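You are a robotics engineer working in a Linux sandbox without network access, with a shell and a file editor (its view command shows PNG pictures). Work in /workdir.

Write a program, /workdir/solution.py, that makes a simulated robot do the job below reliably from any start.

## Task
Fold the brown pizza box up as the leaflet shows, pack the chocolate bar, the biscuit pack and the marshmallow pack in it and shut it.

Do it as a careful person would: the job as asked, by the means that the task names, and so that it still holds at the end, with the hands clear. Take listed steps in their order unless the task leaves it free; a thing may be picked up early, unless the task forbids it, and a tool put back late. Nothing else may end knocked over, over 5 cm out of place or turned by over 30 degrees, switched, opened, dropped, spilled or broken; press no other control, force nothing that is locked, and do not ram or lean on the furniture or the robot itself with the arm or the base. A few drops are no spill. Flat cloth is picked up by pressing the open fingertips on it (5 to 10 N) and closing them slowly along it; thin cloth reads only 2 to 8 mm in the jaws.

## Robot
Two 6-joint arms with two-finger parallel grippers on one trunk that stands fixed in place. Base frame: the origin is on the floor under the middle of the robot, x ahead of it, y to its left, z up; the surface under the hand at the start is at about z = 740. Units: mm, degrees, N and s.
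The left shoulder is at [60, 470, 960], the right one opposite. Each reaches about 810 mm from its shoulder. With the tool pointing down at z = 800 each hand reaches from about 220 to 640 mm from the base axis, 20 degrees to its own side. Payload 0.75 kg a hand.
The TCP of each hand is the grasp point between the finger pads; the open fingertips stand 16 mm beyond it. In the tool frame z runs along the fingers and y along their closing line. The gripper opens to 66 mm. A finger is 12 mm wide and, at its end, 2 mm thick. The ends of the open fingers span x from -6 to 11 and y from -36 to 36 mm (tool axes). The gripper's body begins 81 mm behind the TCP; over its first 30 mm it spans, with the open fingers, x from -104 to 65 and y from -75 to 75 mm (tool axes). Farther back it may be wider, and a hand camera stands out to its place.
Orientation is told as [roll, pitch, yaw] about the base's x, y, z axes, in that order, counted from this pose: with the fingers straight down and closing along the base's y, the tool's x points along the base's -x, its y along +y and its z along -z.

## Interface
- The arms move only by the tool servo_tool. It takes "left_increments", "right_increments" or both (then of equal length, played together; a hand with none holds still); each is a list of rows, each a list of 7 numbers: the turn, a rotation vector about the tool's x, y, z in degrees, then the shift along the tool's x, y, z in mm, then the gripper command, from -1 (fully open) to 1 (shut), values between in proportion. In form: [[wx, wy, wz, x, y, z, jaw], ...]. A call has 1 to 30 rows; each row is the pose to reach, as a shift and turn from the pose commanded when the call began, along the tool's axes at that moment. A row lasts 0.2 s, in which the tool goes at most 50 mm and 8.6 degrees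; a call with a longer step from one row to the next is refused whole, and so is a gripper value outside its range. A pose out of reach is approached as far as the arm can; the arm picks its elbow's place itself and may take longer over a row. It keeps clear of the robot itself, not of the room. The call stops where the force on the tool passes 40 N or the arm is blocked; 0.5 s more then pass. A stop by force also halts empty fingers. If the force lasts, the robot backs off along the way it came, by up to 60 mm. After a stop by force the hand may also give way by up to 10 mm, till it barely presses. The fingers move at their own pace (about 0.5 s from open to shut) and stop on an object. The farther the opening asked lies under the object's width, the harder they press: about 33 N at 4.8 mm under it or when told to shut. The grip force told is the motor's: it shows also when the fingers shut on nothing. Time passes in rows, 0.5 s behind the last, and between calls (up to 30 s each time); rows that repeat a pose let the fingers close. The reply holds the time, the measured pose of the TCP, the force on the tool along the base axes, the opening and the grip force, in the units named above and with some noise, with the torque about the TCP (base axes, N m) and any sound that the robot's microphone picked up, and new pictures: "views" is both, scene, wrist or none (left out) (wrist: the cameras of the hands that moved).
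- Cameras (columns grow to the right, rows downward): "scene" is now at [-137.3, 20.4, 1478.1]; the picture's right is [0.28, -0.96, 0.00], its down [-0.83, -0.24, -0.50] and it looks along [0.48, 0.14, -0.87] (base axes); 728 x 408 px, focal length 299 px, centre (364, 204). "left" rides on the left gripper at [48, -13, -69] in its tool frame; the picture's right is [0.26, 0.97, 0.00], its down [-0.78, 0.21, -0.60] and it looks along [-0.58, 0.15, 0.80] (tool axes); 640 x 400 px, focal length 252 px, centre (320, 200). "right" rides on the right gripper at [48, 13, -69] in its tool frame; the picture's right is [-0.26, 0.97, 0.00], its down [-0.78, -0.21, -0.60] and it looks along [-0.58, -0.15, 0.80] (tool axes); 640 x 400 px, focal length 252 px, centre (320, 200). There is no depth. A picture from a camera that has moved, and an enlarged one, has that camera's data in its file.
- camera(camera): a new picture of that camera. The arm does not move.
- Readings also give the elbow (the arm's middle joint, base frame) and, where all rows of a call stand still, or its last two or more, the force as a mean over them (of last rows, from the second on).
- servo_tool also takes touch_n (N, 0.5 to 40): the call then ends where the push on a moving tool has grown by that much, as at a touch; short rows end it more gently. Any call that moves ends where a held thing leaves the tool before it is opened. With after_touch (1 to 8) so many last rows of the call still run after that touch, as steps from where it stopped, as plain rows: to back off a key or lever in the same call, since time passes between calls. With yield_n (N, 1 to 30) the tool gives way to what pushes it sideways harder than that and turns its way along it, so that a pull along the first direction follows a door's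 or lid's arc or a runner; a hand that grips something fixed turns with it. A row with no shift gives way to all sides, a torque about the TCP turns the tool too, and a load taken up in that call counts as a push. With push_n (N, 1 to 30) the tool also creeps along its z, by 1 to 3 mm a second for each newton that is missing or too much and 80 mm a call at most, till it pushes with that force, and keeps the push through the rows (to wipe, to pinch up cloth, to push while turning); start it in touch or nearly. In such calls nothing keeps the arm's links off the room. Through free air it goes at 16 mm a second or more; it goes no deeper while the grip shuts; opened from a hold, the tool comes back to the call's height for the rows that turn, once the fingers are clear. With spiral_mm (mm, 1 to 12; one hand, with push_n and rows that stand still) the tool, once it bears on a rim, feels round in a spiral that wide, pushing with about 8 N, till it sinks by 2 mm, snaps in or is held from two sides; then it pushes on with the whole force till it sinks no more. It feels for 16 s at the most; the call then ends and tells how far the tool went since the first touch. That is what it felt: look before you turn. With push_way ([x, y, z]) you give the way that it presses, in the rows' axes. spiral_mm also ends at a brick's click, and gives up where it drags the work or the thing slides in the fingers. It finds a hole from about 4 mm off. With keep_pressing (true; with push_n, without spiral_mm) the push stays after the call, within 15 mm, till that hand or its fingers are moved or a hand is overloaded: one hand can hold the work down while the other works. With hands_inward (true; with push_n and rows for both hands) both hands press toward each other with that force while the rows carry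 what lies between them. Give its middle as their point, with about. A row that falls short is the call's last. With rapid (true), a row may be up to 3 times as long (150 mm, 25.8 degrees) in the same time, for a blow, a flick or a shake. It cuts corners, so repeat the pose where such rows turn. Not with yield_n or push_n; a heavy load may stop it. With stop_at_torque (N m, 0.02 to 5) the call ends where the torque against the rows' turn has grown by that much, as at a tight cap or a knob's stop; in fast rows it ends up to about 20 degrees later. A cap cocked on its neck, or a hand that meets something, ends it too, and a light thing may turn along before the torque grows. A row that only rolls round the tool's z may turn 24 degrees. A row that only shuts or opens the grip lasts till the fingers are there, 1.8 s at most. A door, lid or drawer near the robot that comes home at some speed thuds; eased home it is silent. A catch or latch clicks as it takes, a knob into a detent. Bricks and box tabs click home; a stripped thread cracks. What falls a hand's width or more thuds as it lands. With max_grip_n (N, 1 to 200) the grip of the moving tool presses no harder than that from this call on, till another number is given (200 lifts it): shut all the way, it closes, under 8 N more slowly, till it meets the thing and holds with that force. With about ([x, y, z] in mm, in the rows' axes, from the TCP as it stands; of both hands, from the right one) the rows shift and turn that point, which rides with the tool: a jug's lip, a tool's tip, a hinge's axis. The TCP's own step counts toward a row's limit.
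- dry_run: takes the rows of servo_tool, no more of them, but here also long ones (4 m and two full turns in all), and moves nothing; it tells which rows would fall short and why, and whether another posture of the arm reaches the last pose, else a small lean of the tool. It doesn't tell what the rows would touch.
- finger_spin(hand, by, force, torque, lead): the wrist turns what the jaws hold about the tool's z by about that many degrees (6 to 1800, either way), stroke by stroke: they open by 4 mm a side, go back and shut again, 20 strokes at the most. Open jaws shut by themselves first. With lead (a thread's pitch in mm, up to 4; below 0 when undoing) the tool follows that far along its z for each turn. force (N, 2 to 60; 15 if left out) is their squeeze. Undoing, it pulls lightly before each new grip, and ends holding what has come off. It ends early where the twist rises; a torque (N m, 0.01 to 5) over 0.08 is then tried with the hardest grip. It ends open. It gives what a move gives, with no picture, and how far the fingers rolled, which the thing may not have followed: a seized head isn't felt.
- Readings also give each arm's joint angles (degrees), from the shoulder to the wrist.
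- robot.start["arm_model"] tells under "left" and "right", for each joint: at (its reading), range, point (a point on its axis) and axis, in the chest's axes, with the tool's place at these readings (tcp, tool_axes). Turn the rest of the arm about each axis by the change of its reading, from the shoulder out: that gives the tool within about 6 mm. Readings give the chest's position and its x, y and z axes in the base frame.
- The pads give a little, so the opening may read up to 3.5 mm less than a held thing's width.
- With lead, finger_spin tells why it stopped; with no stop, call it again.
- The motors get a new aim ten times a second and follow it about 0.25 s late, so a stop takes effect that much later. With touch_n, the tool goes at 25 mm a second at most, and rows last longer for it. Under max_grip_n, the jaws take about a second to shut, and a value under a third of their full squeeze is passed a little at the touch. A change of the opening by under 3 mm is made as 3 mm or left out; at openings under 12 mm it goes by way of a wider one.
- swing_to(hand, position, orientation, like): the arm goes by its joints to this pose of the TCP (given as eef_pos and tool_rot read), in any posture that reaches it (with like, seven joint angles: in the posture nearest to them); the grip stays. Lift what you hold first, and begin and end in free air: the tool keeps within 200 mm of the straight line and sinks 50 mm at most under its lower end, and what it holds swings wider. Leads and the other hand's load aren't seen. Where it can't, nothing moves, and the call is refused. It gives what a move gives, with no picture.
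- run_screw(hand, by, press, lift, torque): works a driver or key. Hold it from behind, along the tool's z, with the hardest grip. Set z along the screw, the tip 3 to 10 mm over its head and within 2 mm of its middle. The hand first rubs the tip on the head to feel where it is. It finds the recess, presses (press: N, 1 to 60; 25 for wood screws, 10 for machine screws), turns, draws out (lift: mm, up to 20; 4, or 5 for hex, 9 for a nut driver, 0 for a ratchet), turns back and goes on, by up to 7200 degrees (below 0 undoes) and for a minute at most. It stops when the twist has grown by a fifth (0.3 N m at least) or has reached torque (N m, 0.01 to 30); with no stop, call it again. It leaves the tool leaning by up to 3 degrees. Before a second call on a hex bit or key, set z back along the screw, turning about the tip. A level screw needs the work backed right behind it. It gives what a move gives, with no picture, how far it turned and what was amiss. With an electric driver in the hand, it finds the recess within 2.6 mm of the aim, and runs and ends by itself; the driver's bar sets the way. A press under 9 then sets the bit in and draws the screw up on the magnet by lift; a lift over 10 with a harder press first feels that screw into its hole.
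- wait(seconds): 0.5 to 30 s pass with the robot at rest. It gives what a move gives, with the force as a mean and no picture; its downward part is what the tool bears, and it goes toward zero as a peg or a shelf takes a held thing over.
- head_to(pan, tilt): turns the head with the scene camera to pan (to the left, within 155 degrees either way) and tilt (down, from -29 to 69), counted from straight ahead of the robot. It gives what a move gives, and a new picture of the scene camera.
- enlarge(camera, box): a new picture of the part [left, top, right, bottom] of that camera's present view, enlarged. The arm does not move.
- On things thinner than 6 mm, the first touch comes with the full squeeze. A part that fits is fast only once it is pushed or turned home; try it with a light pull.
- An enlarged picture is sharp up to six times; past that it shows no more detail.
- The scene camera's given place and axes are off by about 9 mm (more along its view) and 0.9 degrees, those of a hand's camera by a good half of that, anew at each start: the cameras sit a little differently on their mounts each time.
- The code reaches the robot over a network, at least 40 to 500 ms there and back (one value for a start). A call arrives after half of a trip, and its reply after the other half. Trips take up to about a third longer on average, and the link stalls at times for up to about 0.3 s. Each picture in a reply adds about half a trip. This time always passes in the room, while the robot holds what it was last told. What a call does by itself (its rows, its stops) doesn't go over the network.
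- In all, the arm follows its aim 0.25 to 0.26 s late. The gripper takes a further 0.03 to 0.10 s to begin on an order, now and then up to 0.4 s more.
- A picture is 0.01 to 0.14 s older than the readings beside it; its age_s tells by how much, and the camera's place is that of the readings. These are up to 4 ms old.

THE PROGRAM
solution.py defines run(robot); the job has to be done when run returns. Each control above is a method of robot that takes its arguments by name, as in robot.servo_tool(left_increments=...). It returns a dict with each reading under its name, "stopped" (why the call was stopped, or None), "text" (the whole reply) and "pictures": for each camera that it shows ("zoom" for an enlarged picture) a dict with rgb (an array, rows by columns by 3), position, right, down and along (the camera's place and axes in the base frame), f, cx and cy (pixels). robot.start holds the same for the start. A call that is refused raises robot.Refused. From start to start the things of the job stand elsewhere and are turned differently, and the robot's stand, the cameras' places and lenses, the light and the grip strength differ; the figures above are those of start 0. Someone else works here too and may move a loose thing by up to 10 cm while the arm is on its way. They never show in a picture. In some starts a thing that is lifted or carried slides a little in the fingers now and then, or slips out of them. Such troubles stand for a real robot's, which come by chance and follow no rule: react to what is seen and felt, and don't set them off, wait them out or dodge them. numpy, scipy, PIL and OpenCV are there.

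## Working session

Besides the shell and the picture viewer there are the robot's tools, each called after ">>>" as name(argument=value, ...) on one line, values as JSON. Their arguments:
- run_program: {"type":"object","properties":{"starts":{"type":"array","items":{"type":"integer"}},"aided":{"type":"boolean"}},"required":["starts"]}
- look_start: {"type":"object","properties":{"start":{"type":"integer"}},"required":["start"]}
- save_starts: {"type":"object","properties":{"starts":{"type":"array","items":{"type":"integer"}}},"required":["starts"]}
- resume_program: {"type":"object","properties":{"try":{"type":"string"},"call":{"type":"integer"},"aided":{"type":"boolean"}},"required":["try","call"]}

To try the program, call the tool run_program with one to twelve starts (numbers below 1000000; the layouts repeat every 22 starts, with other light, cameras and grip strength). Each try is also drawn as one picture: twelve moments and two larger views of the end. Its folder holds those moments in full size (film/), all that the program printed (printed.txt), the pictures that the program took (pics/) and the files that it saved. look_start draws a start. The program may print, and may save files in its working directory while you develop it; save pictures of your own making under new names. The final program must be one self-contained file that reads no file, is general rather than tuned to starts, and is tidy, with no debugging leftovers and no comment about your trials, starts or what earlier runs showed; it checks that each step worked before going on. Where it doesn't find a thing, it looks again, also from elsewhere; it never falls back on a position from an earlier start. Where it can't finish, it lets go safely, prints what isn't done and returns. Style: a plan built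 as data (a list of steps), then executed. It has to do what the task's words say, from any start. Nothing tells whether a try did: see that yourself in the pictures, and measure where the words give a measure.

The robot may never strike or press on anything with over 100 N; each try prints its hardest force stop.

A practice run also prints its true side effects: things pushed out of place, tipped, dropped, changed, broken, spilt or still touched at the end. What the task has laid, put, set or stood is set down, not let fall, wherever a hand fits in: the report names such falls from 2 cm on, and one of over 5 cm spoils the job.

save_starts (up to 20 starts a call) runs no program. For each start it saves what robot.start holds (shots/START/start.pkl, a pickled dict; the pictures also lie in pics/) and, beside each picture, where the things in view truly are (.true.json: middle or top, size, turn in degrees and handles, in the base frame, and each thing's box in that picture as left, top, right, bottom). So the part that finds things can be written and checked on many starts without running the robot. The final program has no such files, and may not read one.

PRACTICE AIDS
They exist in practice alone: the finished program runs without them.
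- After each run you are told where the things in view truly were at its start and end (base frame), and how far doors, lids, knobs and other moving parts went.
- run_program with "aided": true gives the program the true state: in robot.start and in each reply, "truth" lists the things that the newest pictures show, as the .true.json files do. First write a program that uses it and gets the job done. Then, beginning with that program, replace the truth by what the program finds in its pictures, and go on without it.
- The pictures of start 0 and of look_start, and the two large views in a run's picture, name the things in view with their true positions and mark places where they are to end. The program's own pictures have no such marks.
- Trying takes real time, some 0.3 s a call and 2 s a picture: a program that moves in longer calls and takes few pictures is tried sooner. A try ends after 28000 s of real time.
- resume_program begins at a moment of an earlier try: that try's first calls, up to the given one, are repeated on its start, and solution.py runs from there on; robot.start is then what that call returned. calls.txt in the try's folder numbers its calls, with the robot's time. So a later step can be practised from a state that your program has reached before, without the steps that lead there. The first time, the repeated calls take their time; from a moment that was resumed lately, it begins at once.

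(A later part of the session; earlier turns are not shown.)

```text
truly, at the start (base frame, mm): brown pizza box middle [389.0, -4.0, 741.0], turned 165.0 degrees; chocolate bar middle [344.0, 293.0, 748.0], turned 112.0 degrees; brown pizza box inside top [388.0, -6.0, 743.0], turned 165.0 degrees; biscuit pack middle [452.0, 337.0, 751.0], turned -85.0 degrees; marshmallow pack middle [551.0, 293.0, 751.0], turned 95.0 degrees; brown pizza box back wall middle [357.0, -122.0, 741.0], turned to -0.0 degrees (shut 90.0, open 0.0); brown pizza box right side middle [276.0, 27.0, 741.0], turned to -0.0 degrees (shut 90.0, open 0.0); brown pizza box right back ear middle [244.0, -91.0, 741.0], turned to 0.0 degrees (shut 90.0, open 0.0); brown pizza box left side middle [502.0, -35.0, 741.0], turned to 0.0 degrees (shut 90.0, open 0.0); brown pizza box left back ear middle [470.0, -152.0, 741.0], turned to 0.0 degrees (shut 90.0, open 0.0); brown pizza box front wall middle [421.0, 114.0, 741.0], turned to -0.0 degrees (shut 90.0, open 0.0); brown pizza box lid middle [326.0, -235.0, 741.0], turned to -0.0 degrees (shut 90.0, open 0.0); brown pizza box right front ear middle [308.0, 145.0, 741.0], turned to -0.0 degrees (shut 90.0, open 0.0); brown pizza box right lid wing middle [222.0, -210.0, 741.0], turned to 0.0 degrees (shut 90.0, open 0.0); brown pizza box wall top middle [428.0, 142.0, 741.0], turned to -0.0 degrees (shut 90.0, open 0.0); brown pizza box left front ear middle [534.0, 84.0, 741.0], turned to -0.0 degrees (shut 90.0, open 0.0)
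truly, at the end (base frame, mm): brown pizza box middle [432.0, -39.0, 741.0], turned 180.0 degrees; chocolate bar middle [485.0, -45.0, 751.0], turned -90.0 degrees; biscuit pack middle [443.0, -43.0, 754.0], turned -90.0 degrees; marshmallow pack middle [389.0, -38.0, 754.0], turned 89.0 degrees; brown pizza box right back ear middle [368.0, -133.0, 767.0], turned to 89.5 degrees (shut 90.0, open 0.0); brown pizza box wall top middle [432.0, 54.0, 793.0], turned to 88.0 degrees (shut 90.0, open 0.0); brown pizza box back wall middle [432.0, -137.0, 767.0], turned to 87.5 degrees (shut 90.0, open 0.0); brown pizza box front wall middle [432.0, 57.0, 767.0], turned to 89.4 degrees (shut 90.0, open 0.0); brown pizza box inner wall middle [432.0, 50.0, 768.0], turned to 91.2 degrees (shut 90.0, open 0.0); brown pizza box lid flap middle [432.0, 46.0, 772.0], turned to 87.3 degrees (shut 90.0, open 0.0); brown pizza box left back ear middle [495.0, -133.0, 767.0], turned to 89.4 degrees (shut 90.0, open 0.0)
truly, parts that move: brown pizza box back wall turns from 90 (shut) to 0 (open) degrees: -0 at the start, -2.3 to 90.5 on the way, 87.5 at the end; brown pizza box right side turns from 90 (shut) to 0 (open) degrees: -0 at the start, -0 to 161.3 on the way, 89 at the end; brown pizza box right back ear turns from 90 (shut) to 0 (open) degrees: 0 at the start, -74.9 to 151.8 on the way, 89.5 at the end; brown pizza box left side turns from 90 (shut) to 0 (open) degrees: 0 at the start, 0 to 158.9 on the way, 89.2 at the end; brown pizza box left back ear turns from 90 (shut) to 0 (open) degrees: 0 at the start, -64.4 to 153.8 on the way, 89.4 at the end; brown pizza box front wall turns from 90 (shut) to 0 (open) degrees: -0 at the start, -0.1 to 90.6 on the way, 89.4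 at the end; brown pizza box lid turns from 90 (shut) to 0 (open) degrees: -0 at the start, -4.7 to 92.4 on the way, 92.4 at the end; brown pizza box right front ear turns from 90 (shut) to 0 (open) degrees: -0 at the start, -74.6 to 149.8 on the way, 89.6 at the end
pack the marshmallow pack: the marshmallow pack is no longer where it was
The box is folded, packed and shut.

start 469: the program ran to its end; ended at 1237 s after 522 calls; force stops 0; side effects: none; picture: runs/115_start469/film.png
truly, at the start (base frame, mm): brown pizza box middle [466.0, -68.0, 741.0], turned -179.0 degrees; chocolate bar middle [562.0, 355.0, 748.0], turned 2.0 degrees; brown pizza box inside top [466.0, -70.0, 743.0], turned -179.0 degrees; biscuit pack middle [369.0, 295.0, 751.0], turned -180.0 degrees; marshmallow pack middle [568.0, 227.0, 751.0], turned -14.0 degrees; brown pizza box right side middle [349.0, -70.0, 741.0], turned to 0.0 degrees (shut 90.0, open 0.0); brown pizza box right front ear middle [347.0, 52.0, 741.0], turned to -0.0 degrees (shut 90.0, open 0.0); brown pizza box right back ear middle [352.0, -192.0, 741.0], turned to 0.0 degrees (shut 90.0, open 0.0); brown pizza box front wall middle [464.0, 54.0, 741.0], turned to -0.0 degrees (shut 90.0, open 0.0); brown pizza box wall top middle [464.0, 83.0, 741.0], turned to -0.0 degrees (shut 90.0, open 0.0); brown pizza box back wall middle [469.0, -190.0, 741.0], turned to -0.0 degrees (shut 90.0, open 0.0); brown pizza box inner wall middle [463.0, 112.0, 741.0], turned to 0.0 degrees (shut 90.0, open 0.0); brown pizza box right lid wing middle [364.0, -313.0, 741.0], turned to 0.0 degrees (shut 90.0, open 0.0); brown pizza box left side middle [584.0, -66.0, 741.0], turned to 0.0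 degrees (shut 90.0, open 0.0)
truly, at the end (base frame, mm): brown pizza box middle [435.0, -40.0, 741.0], turned 179.0 degrees; chocolate bar middle [487.0, -41.0, 751.0], turned -92.0 degrees; biscuit pack middle [444.0, -47.0, 754.0], turned -91.0 degrees; marshmallow pack middle [391.0, -44.0, 754.0], turned -91.0 degrees; brown pizza box back wall middle [433.0, -138.0, 767.0], turned to 87.5 degrees (shut 90.0, open 0.0); brown pizza box wall top middle [436.0, 54.0, 793.0], turned to 88.3 degrees (shut 90.0, open 0.0); brown pizza box front wall middle [436.0, 57.0, 767.0], turned to 89.4 degrees (shut 90.0, open 0.0); brown pizza box inner wall middle [436.0, 50.0, 768.0], turned to 90.9 degrees (shut 90.0, open 0.0); brown pizza box lid flap middle [436.0, 45.0, 772.0], turned to 87.4 degrees (shut 90.0, open 0.0); brown pizza box left back ear middle [496.0, -134.0, 767.0], turned to 89.4 degrees (shut 90.0, open 0.0)
truly, parts that move: brown pizza box right side turns from 90 (shut) to 0 (open) degrees: 0 at the start, 0 to 161.8 on the way, 89.1 at the end; brown pizza box right front ear turns from 90 (shut) to 0 (open) degrees: -0 at the start, -76.2 to 150.3 on the way, 89.6 at the end; brown pizza box right back ear turns from 90 (shut) to 0 (open) degrees: 0 at the start, -76.6 to 150.8 on the way, 89.4 at the end; brown pizza box front wall turns from 90 (shut) to 0 (open) degrees: -0 at the start, -0.1 to 90.6 on the way, 89.4 at the end; brown pizza box wall top turns from 90 (shut) to 0 (open) degrees: -0 at the start, -0.9 to 89.9 on the way, 88.3 at the end; brown pizza box back wall turns from 90 (shut) to 0 (open) degrees: -0 at the start, -2.3 to 90.5 on the way, 87.5 at the end; brown pizza box inner wall turns from 90 (shut) to 0 (open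) degrees: 0 at the start, -0.1 to 123.4 on the way, 90.9 at the end; brown pizza box right lid wing turns from 90 (shut) to 0 (open) degrees: 0 at the start, 0 to 160.8 on the way, 94.8 at the end
The box is folded, packed and shut.

start 470: the program ran to its end; ended at 1489 s after 588 calls; force stops 0; side effects: none; picture: runs/115_start470/film.png
truly, at the start (base frame, mm): brown pizza box middle [353.0, -161.0, 741.0], turned 155.0 degrees; chocolate bar middle [606.0, 248.0, 748.0], turned -171.0 degrees; brown pizza box inside top [352.0, -163.0, 743.0], turned 155.0 degrees; biscuit pack middle [466.0, 71.0, 751.0], turned -35.0 degrees; marshmallow pack middle [650.0, 111.0, 751.0], turned -110.0 degrees; brown pizza box right side middle [247.0, -112.0, 741.0], turned to 0.0 degrees (shut 90.0, open 0.0); brown pizza box back wall middle [302.0, -272.0, 741.0], turned to -0.0 degrees (shut 90.0, open 0.0); brown pizza box front wall middle [404.0, -50.0, 741.0], turned to -0.0 degrees (shut 90.0, open 0.0); brown pizza box left side middle [460.0, -210.0, 741.0], turned to 0.0 degrees (shut 90.0, open 0.0); brown pizza box right front ear middle [298.0, -1.0, 741.0], turned to -0.0 degrees (shut 90.0, open 0.0); brown pizza box wall top middle [416.0, -24.0, 741.0], turned to -0.0 degrees (shut 90.0, open 0.0); brown pizza box inner wall middle [428.0, 2.0, 741.0], turned to -0.0 degrees (shut 90.0, open 0.0); brown pizza box left back ear middle [408.0, -321.0, 741.0], turned to 0.0 degrees (shut 90.0, open 0.0); brown pizza box left front ear middle [511.0, -99.0, 741.0], turned to -0.0 degrees (shut 90.0, open 0.0); brown pizza box lid middle [253.0, -379.0, 741.0], turned to 0.0 degrees (shut 90.0, open 0.0); brown pizza box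 left lid wing middle [349.0, -427.0, 741.0], turned to 0.0 degrees (shut 90.0, open 0.0)
truly, at the end (base frame, mm): brown pizza box middle [435.0, -19.0, 741.0], turned 175.0 degrees; chocolate bar middle [484.0, -24.0, 751.0], turned 86.0 degrees; biscuit pack middle [442.0, -27.0, 754.0], turned -94.0 degrees; marshmallow pack middle [391.0, -16.0, 754.0], turned -96.0 degrees; box leaflet middle [628.0, -396.0, 873.0], turned -133.0 degrees; brown pizza box wall top middle [444.0, 74.0, 793.0], turned to 88.4 degrees (shut 90.0, open 0.0); brown pizza box front wall middle [444.0, 78.0, 767.0], turned to 89.4 degrees (shut 90.0, open 0.0); brown pizza box back wall middle [426.0, -116.0, 767.0], turned to 87.6 degrees (shut 90.0, open 0.0); brown pizza box inner wall middle [444.0, 71.0, 768.0], turned to 90.8 degrees (shut 90.0, open 0.0); brown pizza box lid flap middle [443.0, 66.0, 769.0], turned to 86.6 degrees (shut 90.0, open 0.0)
truly, parts that move: brown pizza box right side turns from 90 (shut) to 0 (open) degrees: 0 at the start, 0 to 161.3 on the way, 89.1 at the end; brown pizza box back wall turns from 90 (shut) to 0 (open) degrees: -0 at the start, -2.4 to 90.5 on the way, 87.6 at the end; brown pizza box front wall turns from 90 (shut) to 0 (open) degrees: -0 at the start, -0.1 to 90.6 on the way, 89.4 at the end; brown pizza box left side turns from 90 (shut) to 0 (open) degrees: 0 at the start, 0 to 147.9 on the way, 89.5 at the end; brown pizza box right front ear turns from 90 (shut) to 0 (open) degrees: -0 at the start, -74.7 to 151.7 on the way, 89.6 at the end; brown pizza box wall top turns from 90 (shut) to 0 (open) degrees: -0 at the start, -0 to 89.9 on the way, 88.4 at the end; brown pizza box inner wall turns from 90 (shut) to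 0 (open) degrees: -0 at the start, -0.2 to 123.5 on the way, 90.8 at the end; brown pizza box left back ear turns from 90 (shut) to 0 (open) degrees: 0 at the start, -27.8 to 153.7 on the way, 89.4 at the end
The box is folded, packed and shut.

start 471: the program ran to its end; ended at 1254 s after 499 calls; force stops 0; side effects: none; picture: runs/115_start471/film.png
truly, at the start (base frame, mm): brown pizza box middle [386.0, -5.0, 741.0], turned 172.0 degrees; chocolate bar middle [321.0, 344.0, 748.0], turned -156.0 degrees; brown pizza box inside top [386.0, -6.0, 743.0], turned 172.0 degrees; biscuit pack middle [450.0, 285.0, 751.0], turned -88.0 degrees; marshmallow pack middle [565.0, 338.0, 751.0], turned 79.0 degrees; brown pizza box right side middle [270.0, 11.0, 741.0], turned to -0.0 degrees (shut 90.0, open 0.0); brown pizza box inner wall middle [411.0, 173.0, 741.0], turned to 0.0 degrees (shut 90.0, open 0.0); brown pizza box right back ear middle [254.0, -109.0, 741.0], turned to 0.0 degrees (shut 90.0, open 0.0); brown pizza box wall top middle [407.0, 145.0, 741.0], turned to -0.0 degrees (shut 90.0, open 0.0); brown pizza box back wall middle [370.0, -126.0, 741.0], turned to -0.0 degrees (shut 90.0, open 0.0); brown pizza box right front ear middle [287.0, 133.0, 741.0], turned to -0.0 degrees (shut 90.0, open 0.0); brown pizza box front wall middle [403.0, 117.0, 741.0], turned to -0.0 degrees (shut 90.0, open 0.0); brown pizza box right lid wing middle [247.0, -230.0, 741.0], turned to 0.0 degrees (shut 90.0, open 0.0); brown pizza box lid middle [354.0, -242.0, 741.0], turned to -0.0 degrees (shut 90.0, open 0.0); brown pizza box left side middle [502.0, -20.0, 741.0], turned to 0.0 degrees (shut 90.0, open 0.0); brown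 pizza box left back ear middle [486.0, -141.0, 741.0], turned to 0.0 degrees (shut 90.0, open 0.0)
truly, at the end (base frame, mm): brown pizza box middle [427.0, -38.0, 741.0], turned 179.0 degrees; chocolate bar middle [481.0, -42.0, 751.0], turned -89.0 degrees; biscuit pack middle [438.0, -45.0, 754.0], turned -91.0 degrees; marshmallow pack middle [386.0, -41.0, 754.0], turned 89.0 degrees; brown pizza box wall top middle [429.0, 56.0, 793.0], turned to 87.7 degrees (shut 90.0, open 0.0); brown pizza box back wall middle [426.0, -135.0, 767.0], turned to 87.6 degrees (shut 90.0, open 0.0); brown pizza box front wall middle [429.0, 59.0, 767.0], turned to 89.4 degrees (shut 90.0, open 0.0); brown pizza box inner wall middle [429.0, 52.0, 768.0], turned to 91.5 degrees (shut 90.0, open 0.0); brown pizza box lid flap middle [429.0, 47.0, 768.0], turned to 86.4 degrees (shut 90.0, open 0.0)
truly, parts that move: brown pizza box right side turns from 90 (shut) to 0 (open) degrees: -0 at the start, -0 to 161 on the way, 89.3 at the end; brown pizza box inner wall turns from 90 (shut) to 0 (open) degrees: 0 at the start, -0.1 to 124.1 on the way, 91.5 at the end; brown pizza box right back ear turns from 90 (shut) to 0 (open) degrees: 0 at the start, -73.6 to 151.4 on the way, 89.4 at the end; brown pizza box wall top turns from 90 (shut) to 0 (open) degrees: -0 at the start, -1 to 89.2 on the way, 87.7 at the end; brown pizza box back wall turns from 90 (shut) to 0 (open) degrees: -0 at the start, -2.3 to 90.5 on the way, 87.6 at the end; brown pizza box right front ear turns from 90 (shut) to 0 (open) degrees: -0 at the start, -73.2 to 149.7 on the way, 89.6 at the end; brown pizza box front wall turns from 90 (shut) to 0 (open) degrees: -0 at the start, -0.1 to 90.6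 on the way, 89.4 at the end; brown pizza box right lid wing turns from 90 (shut) to 0 (open) degrees: 0 at the start, 0 to 165.6 on the way, 97.7 at the end
The box is folded, packed and shut.

start 472: the program ran to its end; ended at 1208 s after 496 calls; force stops 0; side effects: none; picture: runs/115_start472/film.png
truly, at the start (base frame, mm): brown pizza box middle [385.0, -90.0, 741.0], turned -157.0 degrees; chocolate bar middle [309.0, 230.0, 748.0], turned -4.0 degrees; brown pizza box inside top [386.0, -92.0, 743.0], turned -157.0 degrees; biscuit pack middle [371.0, 362.0, 751.0], turned -153.0 degrees; marshmallow pack middle [451.0, 258.0, 751.0], turned -4.0 degrees; brown pizza box front wall middle [337.0, 22.0, 741.0], turned to -0.0 degrees (shut 90.0, open 0.0); brown pizza box right side middle [277.0, -136.0, 741.0], turned to 0.0 degrees (shut 90.0, open 0.0); brown pizza box wall top middle [326.0, 49.0, 741.0], turned to -0.0 degrees (shut 90.0, open 0.0); brown pizza box right front ear middle [229.0, -24.0, 741.0], turned to -0.0 degrees (shut 90.0, open 0.0); brown pizza box inner wall middle [314.0, 75.0, 741.0], turned to 0.0 degrees (shut 90.0, open 0.0); brown pizza box left side middle [493.0, -44.0, 741.0], turned to 0.0 degrees (shut 90.0, open 0.0); brown pizza box back wall middle [433.0, -203.0, 741.0], turned to -0.0 degrees (shut 90.0, open 0.0); brown pizza box left front ear middle [445.0, 68.0, 741.0], turned to -0.0 degrees (shut 90.0, open 0.0); brown pizza box right back ear middle [325.0, -248.0, 741.0], turned to 0.0 degrees (shut 90.0, open 0.0); brown pizza box left back ear middle [540.0, -156.0, 741.0], turned to 0.0 degrees (shut 90.0, open 0.0); brown pizza box lid middle [479.0, -310.0, 741.0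], turned to -0.0 degrees (shut 90.0, open 0.0)
truly, at the end (base frame, mm): brown pizza box middle [425.0, -46.0, 741.0], turned 179.0 degrees; chocolate bar middle [478.0, -50.0, 751.0], turned 89.0 degrees; biscuit pack middle [437.0, -54.0, 754.0], turned -91.0 degrees; marshmallow pack middle [382.0, -47.0, 754.0], turned 89.0 degrees; brown pizza box right back ear middle [360.0, -138.0, 767.0], turned to 89.4 degrees (shut 90.0, open 0.0); brown pizza box wall top middle [428.0, 48.0, 793.0], turned to 88.0 degrees (shut 90.0, open 0.0); brown pizza box back wall middle [423.0, -144.0, 767.0], turned to 87.5 degrees (shut 90.0, open 0.0); brown pizza box front wall middle [428.0, 51.0, 767.0], turned to 89.4 degrees (shut 90.0, open 0.0); brown pizza box inner wall middle [428.0, 44.0, 768.0], turned to 91.2 degrees (shut 90.0, open 0.0); brown pizza box lid flap middle [428.0, 39.0, 773.0], turned to 87.5 degrees (shut 90.0, open 0.0)
truly, parts that move: brown pizza box front wall turns from 90 (shut) to 0 (open) degrees: -0 at the start, -0.1 to 90.5 on the way, 89.4 at the end; brown pizza box right side turns from 90 (shut) to 0 (open) degrees: 0 at the start, 0 to 160.2 on the way, 89.1 at the end; brown pizza box wall top turns from 90 (shut) to 0 (open) degrees: -0 at the start, -0 to 89.5 on the way, 88 at the end; brown pizza box right front ear turns from 90 (shut) to 0 (open) degrees: -0 at the start, -70.9 to 149.2 on the way, 89.6 at the end; brown pizza box inner wall turns from 90 (shut) to 0 (open) degrees: 0 at the start, 0 to 121.3 on the way, 91.2 at the end; brown pizza box left side turns from 90 (shut) to 0 (open) degrees: 0 at the start, 0 to 147.1 on the way, 89.2 at the end; brown pizza box back wall turns from 90 (shut) to 0 (open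) degrees: -0 at the start, -2.4 to 90.5 on the way, 87.5 at the end; brown pizza box left front ear turns from 90 (shut) to 0 (open) degrees: -0 at the start, -25.5 to 150.1 on the way, 89.6 at the end
The box is folded, packed and shut.

start 473: the program ran to its end; ended at 1307 s after 555 calls; force stops 0; side effects: none; picture: runs/115_start473/film.png
truly, at the start (base frame, mm): brown pizza box middle [438.0, -28.0, 741.0], turned 166.0 degrees; chocolate bar middle [262.0, 233.0, 748.0], turned -74.0 degrees; brown pizza box inside top [438.0, -30.0, 743.0], turned 166.0 degrees; biscuit pack middle [394.0, 261.0, 751.0], turned -110.0 degrees; marshmallow pack middle [570.0, 266.0, 751.0], turned 161.0 degrees; brown pizza box right front ear middle [356.0, 120.0, 741.0], turned to -0.0 degrees (shut 90.0, open 0.0); brown pizza box right side middle [325.0, 1.0, 741.0], turned to 0.0 degrees (shut 90.0, open 0.0); brown pizza box right back ear middle [295.0, -117.0, 741.0], turned to 0.0 degrees (shut 90.0, open 0.0); brown pizza box inner wall middle [483.0, 146.0, 741.0], turned to 0.0 degrees (shut 90.0, open 0.0); brown pizza box wall top middle [476.0, 118.0, 741.0], turned to 0.0 degrees (shut 90.0, open 0.0); brown pizza box back wall middle [408.0, -147.0, 741.0], turned to -0.0 degrees (shut 90.0, open 0.0); brown pizza box front wall middle [469.0, 90.0, 741.0], turned to -0.0 degrees (shut 90.0, open 0.0); brown pizza box right lid wing middle [274.0, -237.0, 741.0], turned to 0.0 degrees (shut 90.0, open 0.0); brown pizza box lid middle [379.0, -260.0, 741.0], turned to -0.0 degrees (shut 90.0, open 0.0); brown pizza box left side middle [552.0, -58.0, 741.0], turned to 0.0 degrees (shut 90.0, open 0.0); brown pizza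 box left back ear middle [521.0, -175.0, 741.0], turned to 0.0 degrees (shut 90.0, open 0.0)
truly, at the end (base frame, mm): brown pizza box middle [426.0, -40.0, 741.0], turned -179.0 degrees; chocolate bar middle [477.0, -44.0, 751.0], turned 92.0 degrees; marshmallow pack middle [383.0, -42.0, 754.0], turned 92.0 degrees; brown pizza box right back ear middle [365.0, -135.0, 767.0], turned to 89.4 degrees (shut 90.0, open 0.0); brown pizza box wall top middle [423.0, 54.0, 793.0], turned to 88.9 degrees (shut 90.0, open 0.0); brown pizza box back wall middle [428.0, -137.0, 767.0], turned to 87.5 degrees (shut 90.0, open 0.0); brown pizza box front wall middle [423.0, 57.0, 767.0], turned to 89.4 degrees (shut 90.0, open 0.0); brown pizza box inner wall middle [424.0, 50.0, 768.0], turned to 90.3 degrees (shut 90.0, open 0.0); brown pizza box lid flap middle [424.0, 45.0, 771.0], turned to 87.0 degrees (shut 90.0, open 0.0); brown pizza box left back ear middle [491.0, -132.0, 767.0], turned to 89.4 degrees (shut 90.0, open 0.0)
truly, parts that move: brown pizza box right front ear turns from 90 (shut) to 0 (open) degrees: -0 at the start, -76.2 to 150.9 on the way, 89.6 at the end; brown pizza box right side turns from 90 (shut) to 0 (open) degrees: 0 at the start, 0 to 161.8 on the way, 89.2 at the end; brown pizza box right back ear turns from 90 (shut) to 0 (open) degrees: 0 at the start, -76.6 to 151.7 on the way, 89.4 at the end; brown pizza box inner wall turns from 90 (shut) to 0 (open) degrees: 0 at the start, 0 to 124.6 on the way, 90.3 at the end; brown pizza box wall top turns from 90 (shut) to 0 (open) degrees: 0 at the start, -0.4 to 90.6 on the way, 88.9 at the end; brown pizza box back wall turns from 90 (shut) to 0 (open) degrees: -0 at the start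, -2.3 to 90.5 on the way, 87.5 at the end; brown pizza box front wall turns from 90 (shut) to 0 (open) degrees: -0 at the start, -0.1 to 90.5 on the way, 89.4 at the end; brown pizza box right lid wing turns from 90 (shut) to 0 (open) degrees: 0 at the start, 0 to 158.4 on the way, 94.1 at the end
The box is folded, packed and shut.
```

```bash
cd /workdir && cmp solution.py tmp/solution_v13.py && echo same && cat dev/ends.py && python3 dev/ends.py 115 && ls runs/115_start462 runs/115_start462/film
```

```text
same
import sys,glob,cv2,numpy as np
run=sys.argv[1]; tiles=[]
for d in sorted(glob.glob(f'runs/{run}_start*')):
    z=sorted(glob.glob(d+'/pics/*_zoom.png'),key=lambda f:int(f.split('/')[-1].split('_')[0]))
    row=[]
    for f in (z[-8],z[-1]):
        im=cv2.imread(f); h,w=im.shape[:2]
        im=cv2.resize(im,(320,180),interpolation=cv2.INTER_AREA); row.append(im)
    t=np.hstack(row); cv2.putText(t,d.split('start')[-1],(4,16),0,.55,(0,255,255),2); tiles.append(t)
while len(tiles)%2: tiles.append(tiles[0]*0)
cv2.imwrite('tmp/ends.png',np.vstack([np.hstack(tiles[i:i+2]) for i in range(0,len(tiles),2)]))
runs/115_start462:
calls.txt
film
film.png
pics
printed.txt
solution.py

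runs/115_start462/film:
00_0s.png
01_47s.png
02_93s.png
03_152s.png
04_215s.png
05_334s.png
06_473s.png
07_696s.png
08_816s.png
09_1014s.png
10_1147s.png
11_1336s.png
```

View /workdir/tmp/ends.png

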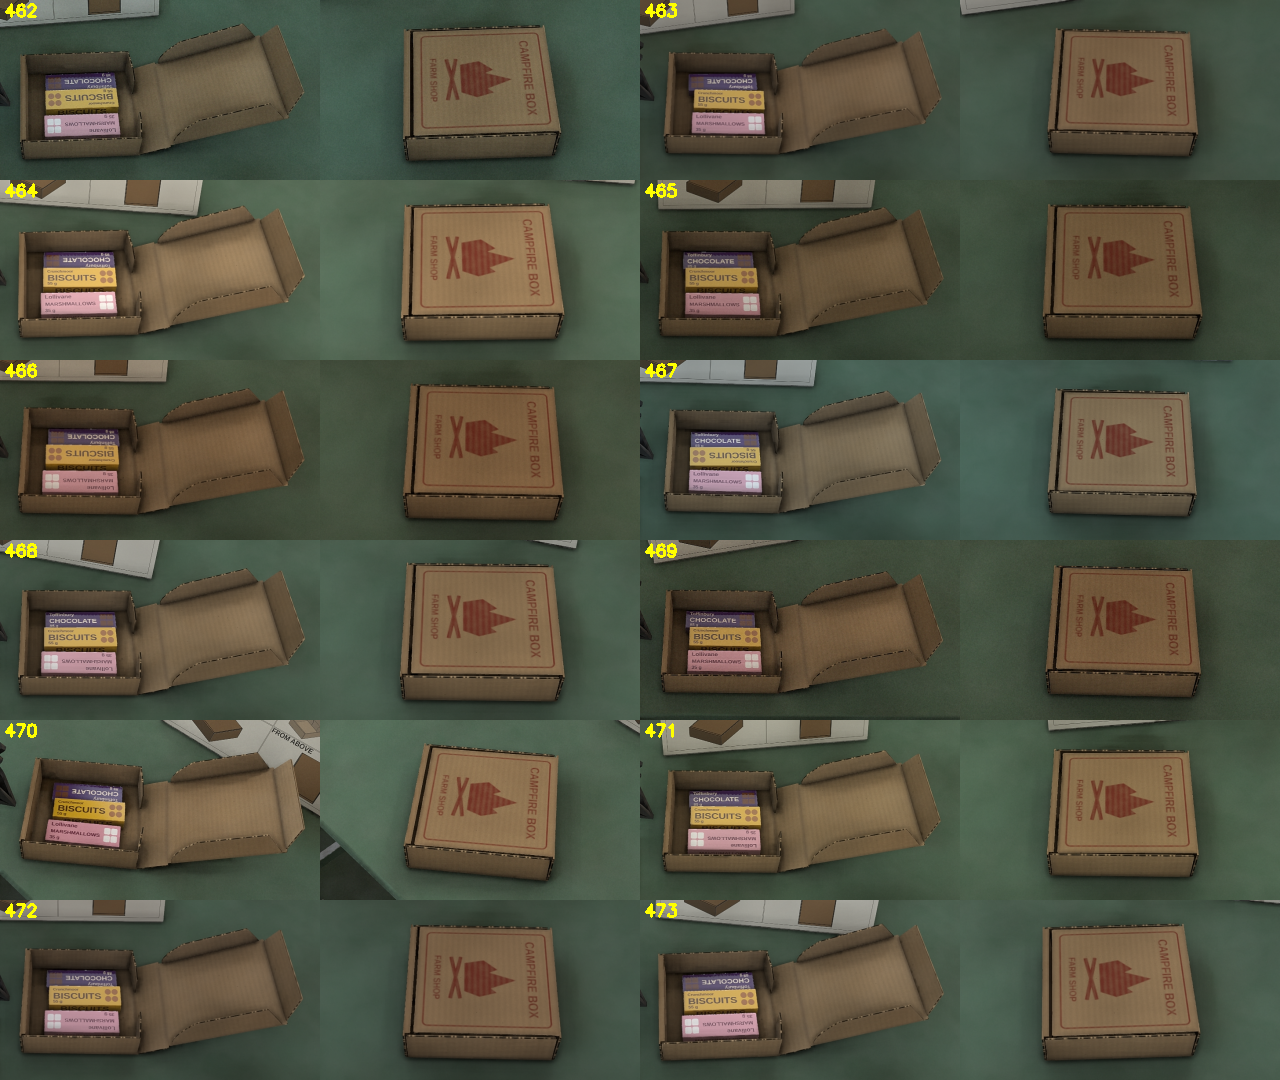

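>>> run_program(starts=[474,475,476,477,478,479,480,481,482,483,484,485])

```text
start 474: the program ran to its end; ended at 1299 s after 514 calls; force stops 0; side effects: none; picture: runs/116_start474/film.png
truly, at the start (base frame, mm): brown pizza box middle [370.0, -39.0, 741.0], turned -173.0 degrees; chocolate bar middle [311.0, 282.0, 748.0], turned -68.0 degrees; brown pizza box inside top [370.0, -41.0, 743.0], turned -173.0 degrees; biscuit pack middle [531.0, 270.0, 751.0], turned 97.0 degrees; marshmallow pack middle [622.0, 261.0, 751.0], turned -104.0 degrees; brown pizza box right side middle [253.0, -54.0, 741.0], turned to -0.0 degrees (shut 90.0, open 0.0); brown pizza box right front ear middle [238.0, 68.0, 741.0], turned to -0.0 degrees (shut 90.0, open 0.0); brown pizza box front wall middle [354.0, 82.0, 741.0], turned to -0.0 degrees (shut 90.0, open 0.0); brown pizza box wall top middle [351.0, 111.0, 741.0], turned to -0.0 degrees (shut 90.0, open 0.0); brown pizza box right back ear middle [269.0, -174.0, 741.0], turned to 0.0 degrees (shut 90.0, open 0.0); brown pizza box inner wall middle [347.0, 139.0, 741.0], turned to 0.0 degrees (shut 90.0, open 0.0); brown pizza box back wall middle [385.0, -160.0, 741.0], turned to -0.0 degrees (shut 90.0, open 0.0); brown pizza box left side middle [486.0, -24.0, 741.0], turned to 0.0 degrees (shut 90.0, open 0.0); brown pizza box left front ear middle [470.0, 98.0, 741.0], turned to -0.0 degrees (shut 90.0, open 0.0); brown pizza box left back ear middle [501.0, -145.0, 741.0], turned to 0.0 degrees (shut 90.0, open 0.0); brown pizza box right lid wing middle [294.0, -293.0, 741.0], turned to 0.0 degrees (shut 90.0, open 0.0)
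truly, at the end (base frame, mm): brown pizza box middle [434.0, -36.0, 741.0], turned -180.0 degrees; chocolate bar middle [485.0, -40.0, 751.0], turned 91.0 degrees; brown pizza box inside top [434.0, -37.0, 743.0], turned -180.0 degrees; biscuit pack middle [443.0, -41.0, 754.0], turned 90.0 degrees; marshmallow pack middle [391.0, -34.0, 754.0], turned -90.0 degrees; brown pizza box right back ear middle [371.0, -129.0, 767.0], turned to 89.4 degrees (shut 90.0, open 0.0); brown pizza box wall top middle [434.0, 58.0, 793.0], turned to 87.7 degrees (shut 90.0, open 0.0); brown pizza box back wall middle [435.0, -133.0, 767.0], turned to 87.6 degrees (shut 90.0, open 0.0); brown pizza box front wall middle [434.0, 61.0, 767.0], turned to 89.4 degrees (shut 90.0, open 0.0); brown pizza box inner wall middle [434.0, 54.0, 768.0], turned to 91.5 degrees (shut 90.0, open 0.0); brown pizza box lid flap middle [434.0, 50.0, 770.0], turned to 87.0 degrees (shut 90.0, open 0.0)
truly, parts that move: brown pizza box right side turns from 90 (shut) to 0 (open) degrees: -0 at the start, -0 to 161.4 on the way, 89.2 at the end; brown pizza box right front ear turns from 90 (shut) to 0 (open) degrees: -0 at the start, -74.6 to 146.9 on the way, 89.6 at the end; brown pizza box front wall turns from 90 (shut) to 0 (open) degrees: -0 at the start, -0.2 to 90.6 on the way, 89.4 at the end; brown pizza box wall top turns from 90 (shut) to 0 (open) degrees: -0 at the start, -0 to 89.3 on the way, 87.7 at the end; brown pizza box right back ear turns from 90 (shut) to 0 (open) degrees: 0 at the start, -75 to 152 on the way, 89.4 at the end; brown pizza box inner wall turns from 90 (shut) to 0 (open) degrees: 0 at the start, 0 to 123.1 on the way, 91.5 at the end; brown pizza box back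 wall turns from 90 (shut) to 0 (open) degrees: -0 at the start, -2.3 to 90.5 on the way, 87.6 at the end; brown pizza box left side turns from 90 (shut) to 0 (open) degrees: 0 at the start, 0 to 151.4 on the way, 89.3 at the end
The box is folded, packed and shut.

start 475: the program ran to its end; ended at 1379 s after 599 calls; force stops 0; side effects: none; picture: runs/116_start475/film.png
truly, at the start (base frame, mm): brown pizza box middle [470.0, -28.0, 741.0], turned -162.0 degrees; chocolate bar middle [381.0, 236.0, 748.0], turned -177.0 degrees; brown pizza box inside top [471.0, -30.0, 743.0], turned -162.0 degrees; biscuit pack middle [485.0, 260.0, 751.0], turned -92.0 degrees; marshmallow pack middle [606.0, 256.0, 751.0], turned -36.0 degrees; brown pizza box right front ear middle [321.0, 53.0, 741.0], turned to -0.0 degrees (shut 90.0, open 0.0); brown pizza box right side middle [359.0, -64.0, 741.0], turned to 0.0 degrees (shut 90.0, open 0.0); brown pizza box front wall middle [433.0, 88.0, 741.0], turned to -0.0 degrees (shut 90.0, open 0.0); brown pizza box wall top middle [424.0, 116.0, 741.0], turned to 0.0 degrees (shut 90.0, open 0.0); brown pizza box right back ear middle [396.0, -180.0, 741.0], turned to 0.0 degrees (shut 90.0, open 0.0); brown pizza box inner wall middle [415.0, 143.0, 741.0], turned to 0.0 degrees (shut 90.0, open 0.0); brown pizza box back wall middle [508.0, -144.0, 741.0], turned to -0.0 degrees (shut 90.0, open 0.0); brown pizza box left front ear middle [544.0, 125.0, 741.0], turned to -0.0 degrees (shut 90.0, open 0.0); brown pizza box left side middle [582.0, 8.0, 741.0], turned to 0.0 degrees (shut 90.0, open 0.0); brown pizza box right lid wing middle [443.0, -292.0, 741.0], turned to 0.0 degrees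 (shut 90.0, open 0.0)
truly, at the end (base frame, mm): brown pizza box middle [426.0, -36.0, 741.0], turned 179.0 degrees; chocolate bar middle [477.0, -39.0, 751.0], turned -88.0 degrees; biscuit pack middle [434.0, -40.0, 754.0], turned -89.0 degrees; marshmallow pack middle [382.0, -37.0, 754.0], turned -91.0 degrees; brown pizza box right back ear middle [362.0, -129.0, 767.0], turned to 89.4 degrees (shut 90.0, open 0.0); brown pizza box wall top middle [427.0, 58.0, 792.0], turned to 91.2 degrees (shut 90.0, open 0.0); brown pizza box back wall middle [425.0, -134.0, 767.0], turned to 87.6 degrees (shut 90.0, open 0.0); brown pizza box front wall middle [427.0, 61.0, 767.0], turned to 89.4 degrees (shut 90.0, open 0.0); brown pizza box inner wall middle [427.0, 54.0, 767.0], turned to 88.0 degrees (shut 90.0, open 0.0); brown pizza box lid flap middle [427.0, 49.0, 770.0], turned to 86.8 degrees (shut 90.0, open 0.0); brown pizza box left back ear middle [488.0, -130.0, 767.0], turned to 89.4 degrees (shut 90.0, open 0.0)
truly, parts that move: brown pizza box right front ear turns from 90 (shut) to 0 (open) degrees: -0 at the start, -63.7 to 148.8 on the way, 89.6 at the end; brown pizza box right side turns from 90 (shut) to 0 (open) degrees: 0 at the start, 0 to 158.3 on the way, 89.3 at the end; brown pizza box front wall turns from 90 (shut) to 0 (open) degrees: -0 at the start, -0.1 to 90.6 on the way, 89.4 at the end; brown pizza box wall top turns from 90 (shut) to 0 (open) degrees: 0 at the start, -1.2 to 92.8 on the way, 91.2 at the end; brown pizza box right back ear turns from 90 (shut) to 0 (open) degrees: 0 at the start, -64.1 to 152 on the way, 89.4 at the end; brown pizza box inner wall turns from 90 (shut) to 0 (open) degrees: 0 at the start,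 0 to 121.6 on the way, 88 at the end; brown pizza box back wall turns from 90 (shut) to 0 (open) degrees: -0 at the start, -2.3 to 90.5 on the way, 87.6 at the end; brown pizza box left front ear turns from 90 (shut) to 0 (open) degrees: -0 at the start, -69.1 to 152.4 on the way, 89.6 at the end
pack the marshmallow pack: a move ended early: stopped in row 15 (left hand): the held thing left the tool; the commanded pose is now the measured one
The box is folded, packed and shut.

start 476: the program ran to its end; ended at 1265 s after 495 calls; force stops 0; side effects: none; picture: runs/116_start476/film.png
truly, at the start (base frame, mm): brown pizza box middle [388.0, -53.0, 741.0], turned -176.0 degrees; chocolate bar middle [351.0, 333.0, 748.0], turned -100.0 degrees; brown pizza box inside top [388.0, -54.0, 743.0], turned -176.0 degrees; biscuit pack middle [461.0, 275.0, 751.0], turned -115.0 degrees; marshmallow pack middle [577.0, 292.0, 751.0], turned 71.0 degrees; brown pizza box right side middle [271.0, -61.0, 741.0], turned to 0.0 degrees (shut 90.0, open 0.0); brown pizza box front wall middle [379.0, 69.0, 741.0], turned to -0.0 degrees (shut 90.0, open 0.0); brown pizza box right front ear middle [262.0, 61.0, 741.0], turned to -0.0 degrees (shut 90.0, open 0.0); brown pizza box back wall middle [397.0, -174.0, 741.0], turned to -0.0 degrees (shut 90.0, open 0.0); brown pizza box wall top middle [376.0, 98.0, 741.0], turned to -0.0 degrees (shut 90.0, open 0.0); brown pizza box left side middle [505.0, -44.0, 741.0], turned to 0.0 degrees (shut 90.0, open 0.0); brown pizza box right back ear middle [280.0, -183.0, 741.0], turned to 0.0 degrees (shut 90.0, open 0.0); brown pizza box inner wall middle [374.0, 127.0, 741.0], turned to 0.0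 degrees (shut 90.0, open 0.0); brown pizza box left front ear middle [495.0, 78.0, 741.0], turned to -0.0 degrees (shut 90.0, open 0.0); brown pizza box left back ear middle [514.0, -165.0, 741.0], turned to 0.0 degrees (shut 90.0, open 0.0); brown pizza box lid middle [406.0, -291.0, 741.0], turned to -0.0 degrees (shut 90.0, open 0.0)
truly, at the end (base frame, mm): brown pizza box middle [422.0, -33.0, 741.0], turned -180.0 degrees; chocolate bar middle [479.0, -41.0, 751.0], turned -90.0 degrees; marshmallow pack middle [378.0, -33.0, 754.0], turned 91.0 degrees; brown pizza box right back ear middle [360.0, -127.0, 767.0], turned to 89.4 degrees (shut 90.0, open 0.0); brown pizza box wall top middle [422.0, 60.0, 793.0], turned to 88.3 degrees (shut 90.0, open 0.0); brown pizza box back wall middle [423.0, -131.0, 767.0], turned to 87.5 degrees (shut 90.0, open 0.0); brown pizza box front wall middle [422.0, 63.0, 767.0], turned to 89.4 degrees (shut 90.0, open 0.0); brown pizza box inner wall middle [422.0, 56.0, 768.0], turned to 90.9 degrees (shut 90.0, open 0.0); brown pizza box lid flap middle [422.0, 52.0, 772.0], turned to 87.4 degrees (shut 90.0, open 0.0); brown pizza box left back ear middle [486.0, -126.0, 767.0], turned to 89.5 degrees (shut 90.0, open 0.0)
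truly, parts that move: brown pizza box right side turns from 90 (shut) to 0 (open) degrees: 0 at the start, 0 to 161.2 on the way, 89.1 at the end; brown pizza box front wall turns from 90 (shut) to 0 (open) degrees: -0 at the start, -0.2 to 90.6 on the way, 89.4 at the end; brown pizza box right front ear turns from 90 (shut) to 0 (open) degrees: -0 at the start, -74.4 to 147.3 on the way, 89.6 at the end; brown pizza box back wall turns from 90 (shut) to 0 (open) degrees: -0 at the start, -2.3 to 90.5 on the way, 87.5 at the end; brown pizza box wall top turns from 90 (shut) to 0 (open) degrees: -0 at the start, -0.3 to 89.7 on the way, 88.3 at the end; brown pizza box left side turns from 90 (shut) to 0 (open) degrees: 0 at the start, 0 to 159.5 on the way, 89.9 at the end; brown pizza box right back ear turns from 90 (shut) to 0 (open) degrees: 0 at the start, -74.8 to 150.7 on the way, 89.4 at the end; brown pizza box inner wall turns from 90 (shut) to 0 (open) degrees: 0 at the start, -0.1 to 122.5 on the way, 90.9 at the end
The box is folded, packed and shut.

start 477: the program ran to its end; ended at 1681 s after 591 calls; force stops 0; side effects: none; picture: runs/116_start477/film.png
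truly, at the start (base frame, mm): brown pizza box middle [450.0, -85.0, 741.0], turned -165.0 degrees; chocolate bar middle [369.0, 263.0, 748.0], turned 92.0 degrees; brown pizza box inside top [451.0, -86.0, 743.0], turned -165.0 degrees; biscuit pack middle [543.0, 279.0, 751.0], turned -107.0 degrees; marshmallow pack middle [685.0, 267.0, 751.0], turned 78.0 degrees; brown pizza box right front ear middle [306.0, 4.0, 741.0], turned to -0.0 degrees (shut 90.0, open 0.0); brown pizza box right side middle [337.0, -114.0, 741.0], turned to -0.0 degrees (shut 90.0, open 0.0); brown pizza box inner wall middle [405.0, 89.0, 741.0], turned to 0.0 degrees (shut 90.0, open 0.0); brown pizza box front wall middle [419.0, 34.0, 741.0], turned to -0.0 degrees (shut 90.0, open 0.0); brown pizza box wall top middle [412.0, 62.0, 741.0], turned to -0.0 degrees (shut 90.0, open 0.0); brown pizza box right back ear middle [368.0, -232.0, 741.0], turned to 0.0 degrees (shut 90.0, open 0.0); brown pizza box left front ear middle [532.0, 64.0, 741.0], turned to -0.0 degrees (shut 90.0, open 0.0); brown pizza box back wall middle [481.0, -203.0, 741.0], turned to -0.0 degrees (shut 90.0, open 0.0); brown pizza box left side middle [564.0, -55.0, 741.0], turned to 0.0 degrees (shut 90.0, open 0.0)
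truly, at the end (base frame, mm): brown pizza box middle [423.0, -44.0, 741.0], turned 177.0 degrees; chocolate bar middle [476.0, -51.0, 751.0], turned 89.0 degrees; brown pizza box inside top [423.0, -45.0, 743.0], turned 177.0 degrees; biscuit pack middle [433.0, -47.0, 754.0], turned -92.0 degrees; marshmallow pack middle [381.0, -41.0, 754.0], turned 88.0 degrees; brown pizza box right back ear middle [356.0, -134.0, 767.0], turned to 89.4 degrees (shut 90.0, open 0.0); brown pizza box back wall middle [419.0, -141.0, 767.0], turned to 87.6 degrees (shut 90.0, open 0.0); brown pizza box wall top middle [428.0, 50.0, 793.0], turned to 87.6 degrees (shut 90.0, open 0.0); brown pizza box front wall middle [428.0, 53.0, 767.0], turned to 89.4 degrees (shut 90.0, open 0.0); brown pizza box inner wall middle [427.0, 46.0, 768.0], turned to 91.6 degrees (shut 90.0, open 0.0); brown pizza box lid flap middle [427.0, 41.0, 770.0], turned to 87.0 degrees (shut 90.0, open 0.0)
truly, parts that move: brown pizza box right front ear turns from 90 (shut) to 0 (open) degrees: -0 at the start, -57.3 to 148.6 on the way, 89.6 at the end; brown pizza box right side turns from 90 (shut) to 0 (open) degrees: -0 at the start, -0 to 156 on the way, 89.2 at the end; brown pizza box inner wall turns from 90 (shut) to 0 (open) degrees: 0 at the start, -0.1 to 122.8 on the way, 91.6 at the end; brown pizza box front wall turns from 90 (shut) to 0 (open) degrees: -0 at the start, -0.1 to 90.6 on the way, 89.4 at the end; brown pizza box wall top turns from 90 (shut) to 0 (open) degrees: -0 at the start, -0.9 to 89.3 on the way, 87.6 at the end; brown pizza box right back ear turns from 90 (shut) to 0 (open) degrees: 0 at the start, -57.7 to 151 on the way, 89.4 at the end; brown pizza box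 left front ear turns from 90 (shut) to 0 (open) degrees: -0 at the start, -69.7 to 153.5 on the way, 89.6 at the end; brown pizza box back wall turns from 90 (shut) to 0 (open) degrees: -0 at the start, -2.3 to 90.5 on the way, 87.6 at the end
The box is folded, packed and shut.

start 478: the program ran to its end; ended at 1403 s after 550 calls; force stops 0; side effects: none; picture: runs/116_start478/film.png
truly, at the start (base frame, mm): brown pizza box middle [392.0, -30.0, 741.0], turned -174.0 degrees; chocolate bar middle [338.0, 309.0, 748.0], turned -86.0 degrees; brown pizza box inside top [392.0, -32.0, 743.0], turned -174.0 degrees; biscuit pack middle [448.0, 266.0, 751.0], turned -82.0 degrees; marshmallow pack middle [586.0, 280.0, 751.0], turned 36.0 degrees; brown pizza box right side middle [275.0, -42.0, 741.0], turned to 0.0 degrees (shut 90.0, open 0.0); brown pizza box back wall middle [404.0, -152.0, 741.0], turned to -0.0 degrees (shut 90.0, open 0.0); brown pizza box right back ear middle [287.0, -163.0, 741.0], turned to 0.0 degrees (shut 90.0, open 0.0); brown pizza box front wall middle [379.0, 91.0, 741.0], turned to -0.0 degrees (shut 90.0, open 0.0); brown pizza box left side middle [508.0, -19.0, 741.0], turned to 0.0 degrees (shut 90.0, open 0.0); brown pizza box right front ear middle [263.0, 80.0, 741.0], turned to -0.0 degrees (shut 90.0, open 0.0); brown pizza box inner wall middle [374.0, 148.0, 741.0], turned to 0.0 degrees (shut 90.0, open 0.0); brown pizza box left back ear middle [520.0, -140.0, 741.0], turned to 0.0 degrees (shut 90.0, open 0.0); brown pizza box wall top middle [377.0, 120.0, 741.0], turned to 0.0 degrees (shut 90.0, open 0.0); brown pizza box lid middle [415.0, -269.0, 741.0], turned to -0.0 degrees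 (shut 90.0, open 0.0); brown pizza box left front ear middle [496.0, 103.0, 741.0], turned to -0.0 degrees (shut 90.0, open 0.0)
truly, at the end (base frame, mm): brown pizza box middle [434.0, -34.0, 741.0], turned 180.0 degrees; chocolate bar middle [487.0, -37.0, 751.0], turned -88.0 degrees; marshmallow pack middle [389.0, -41.0, 754.0], turned -90.0 degrees; brown pizza box right back ear middle [370.0, -127.0, 767.0], turned to 89.5 degrees (shut 90.0, open 0.0); brown pizza box back wall middle [433.0, -132.0, 767.0], turned to 87.6 degrees (shut 90.0, open 0.0); brown pizza box wall top middle [435.0, 59.0, 793.0], turned to 88.3 degrees (shut 90.0, open 0.0); brown pizza box front wall middle [435.0, 62.0, 767.0], turned to 89.4 degrees (shut 90.0, open 0.0); brown pizza box inner wall middle [435.0, 55.0, 768.0], turned to 90.9 degrees (shut 90.0, open 0.0); brown pizza box lid flap middle [435.0, 51.0, 770.0], turned to 86.7 degrees (shut 90.0, open 0.0); brown pizza box left back ear middle [496.0, -128.0, 767.0], turned to 89.5 degrees (shut 90.0, open 0.0)
truly, parts that move: brown pizza box right side turns from 90 (shut) to 0 (open) degrees: 0 at the start, 0 to 161.8 on the way, 89.1 at the end; brown pizza box back wall turns from 90 (shut) to 0 (open) degrees: -0 at the start, -2.2 to 90.5 on the way, 87.6 at the end; brown pizza box right back ear turns from 90 (shut) to 0 (open) degrees: 0 at the start, -76.6 to 150 on the way, 89.5 at the end; brown pizza box front wall turns from 90 (shut) to 0 (open) degrees: -0 at the start, -0.1 to 90.6 on the way, 89.4 at the end; brown pizza box left side turns from 90 (shut) to 0 (open) degrees: 0 at the start, 0 to 159.7 on the way, 89.3 at the end; brown pizza box right front ear turns from 90 (shut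) to 0 (open) degrees: -0 at the start, -76.2 to 149.5 on the way, 89.6 at the end; brown pizza box inner wall turns from 90 (shut) to 0 (open) degrees: 0 at the start, -0.1 to 122.6 on the way, 90.9 at the end; brown pizza box left back ear turns from 90 (shut) to 0 (open) degrees: 0 at the start, -66.8 to 152.4 on the way, 89.5 at the end
The box is folded, packed and shut.

start 479: the program ran to its end; ended at 1343 s after 506 calls; force stops 0; side effects: none; picture: runs/116_start479/film.png
truly, at the start (base frame, mm): brown pizza box middle [379.0, -68.0, 741.0], turned -169.0 degrees; chocolate bar middle [324.0, 289.0, 748.0], turned -55.0 degrees; brown pizza box inside top [379.0, -70.0, 743.0], turned -169.0 degrees; biscuit pack middle [474.0, 273.0, 751.0], turned -113.0 degrees; marshmallow pack middle [650.0, 206.0, 751.0], turned 102.0 degrees; brown pizza box right side middle [264.0, -90.0, 741.0], turned to -0.0 degrees (shut 90.0, open 0.0); brown pizza box inner wall middle [345.0, 108.0, 741.0], turned to 0.0 degrees (shut 90.0, open 0.0); brown pizza box right front ear middle [241.0, 30.0, 741.0], turned to -0.0 degrees (shut 90.0, open 0.0); brown pizza box front wall middle [356.0, 52.0, 741.0], turned to -0.0 degrees (shut 90.0, open 0.0); brown pizza box wall top middle [350.0, 80.0, 741.0], turned to 0.0 degrees (shut 90.0, open 0.0); brown pizza box left front ear middle [470.0, 75.0, 741.0], turned to -0.0 degrees (shut 90.0, open 0.0); brown pizza box right back ear middle [287.0, -210.0, 741.0], turned to 0.0 degrees (shut 90.0, open 0.0); brown pizza box back wall middle [402.0, -188.0, 741.0], turned to -0.0 degrees (shut 90.0, open 0.0); brown pizza box left side middle [494.0, -46.0, 741.0], turned to 0.0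 degrees (shut 90.0, open 0.0); brown pizza box left back ear middle [517.0, -165.0, 741.0], turned to 0.0 degrees (shut 90.0, open 0.0); brown pizza box right lid wing middle [320.0, -327.0, 741.0], turned to 0.0 degrees (shut 90.0, open 0.0)
truly, at the end (base frame, mm): brown pizza box middle [413.0, -41.0, 741.0], turned -179.0 degrees; chocolate bar middle [463.0, -42.0, 751.0], turned 92.0 degrees; biscuit pack middle [422.0, -44.0, 754.0], turned -88.0 degrees; marshmallow pack middle [370.0, -43.0, 754.0], turned 90.0 degrees; brown pizza box wall top middle [411.0, 53.0, 793.0], turned to 88.8 degrees (shut 90.0, open 0.0); brown pizza box back wall middle [414.0, -138.0, 767.0], turned to 87.5 degrees (shut 90.0, open 0.0); brown pizza box front wall middle [411.0, 56.0, 767.0], turned to 89.4 degrees (shut 90.0, open 0.0); brown pizza box inner wall middle [411.0, 49.0, 768.0], turned to 90.4 degrees (shut 90.0, open 0.0); brown pizza box lid flap middle [411.0, 45.0, 771.0], turned to 87.2 degrees (shut 90.0, open 0.0); brown pizza box left back ear middle [477.0, -133.0, 767.0], turned to 89.4 degrees (shut 90.0, open 0.0)
truly, parts that move: brown pizza box right side turns from 90 (shut) to 0 (open) degrees: -0 at the start, -0 to 161.1 on the way, 89.3 at the end; brown pizza box inner wall turns from 90 (shut) to 0 (open) degrees: 0 at the start, 0 to 121.2 on the way, 90.4 at the end; brown pizza box right front ear turns from 90 (shut) to 0 (open) degrees: -0 at the start, -73.8 to 148.2 on the way, 89.6 at the end; brown pizza box front wall turns from 90 (shut) to 0 (open) degrees: -0 at the start, -0.2 to 90.6 on the way, 89.4 at the end; brown pizza box wall top turns from 90 (shut) to 0 (open) degrees: 0 at the start, -1.1 to 90.4 on the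 way, 88.8 at the end; brown pizza box left front ear turns from 90 (shut) to 0 (open) degrees: -0 at the start, -68.2 to 150.9 on the way, 89.6 at the end; brown pizza box right back ear turns from 90 (shut) to 0 (open) degrees: 0 at the start, -74.2 to 151.3 on the way, 89.4 at the end; brown pizza box back wall turns from 90 (shut) to 0 (open) degrees: -0 at the start, -2.6 to 90.5 on the way, 87.5 at the end
The box is folded, packed and shut.

start 480: the program ran to its end; ended at 1310 s after 503 calls; force stops 0; side effects: none; picture: runs/116_start480/film.png
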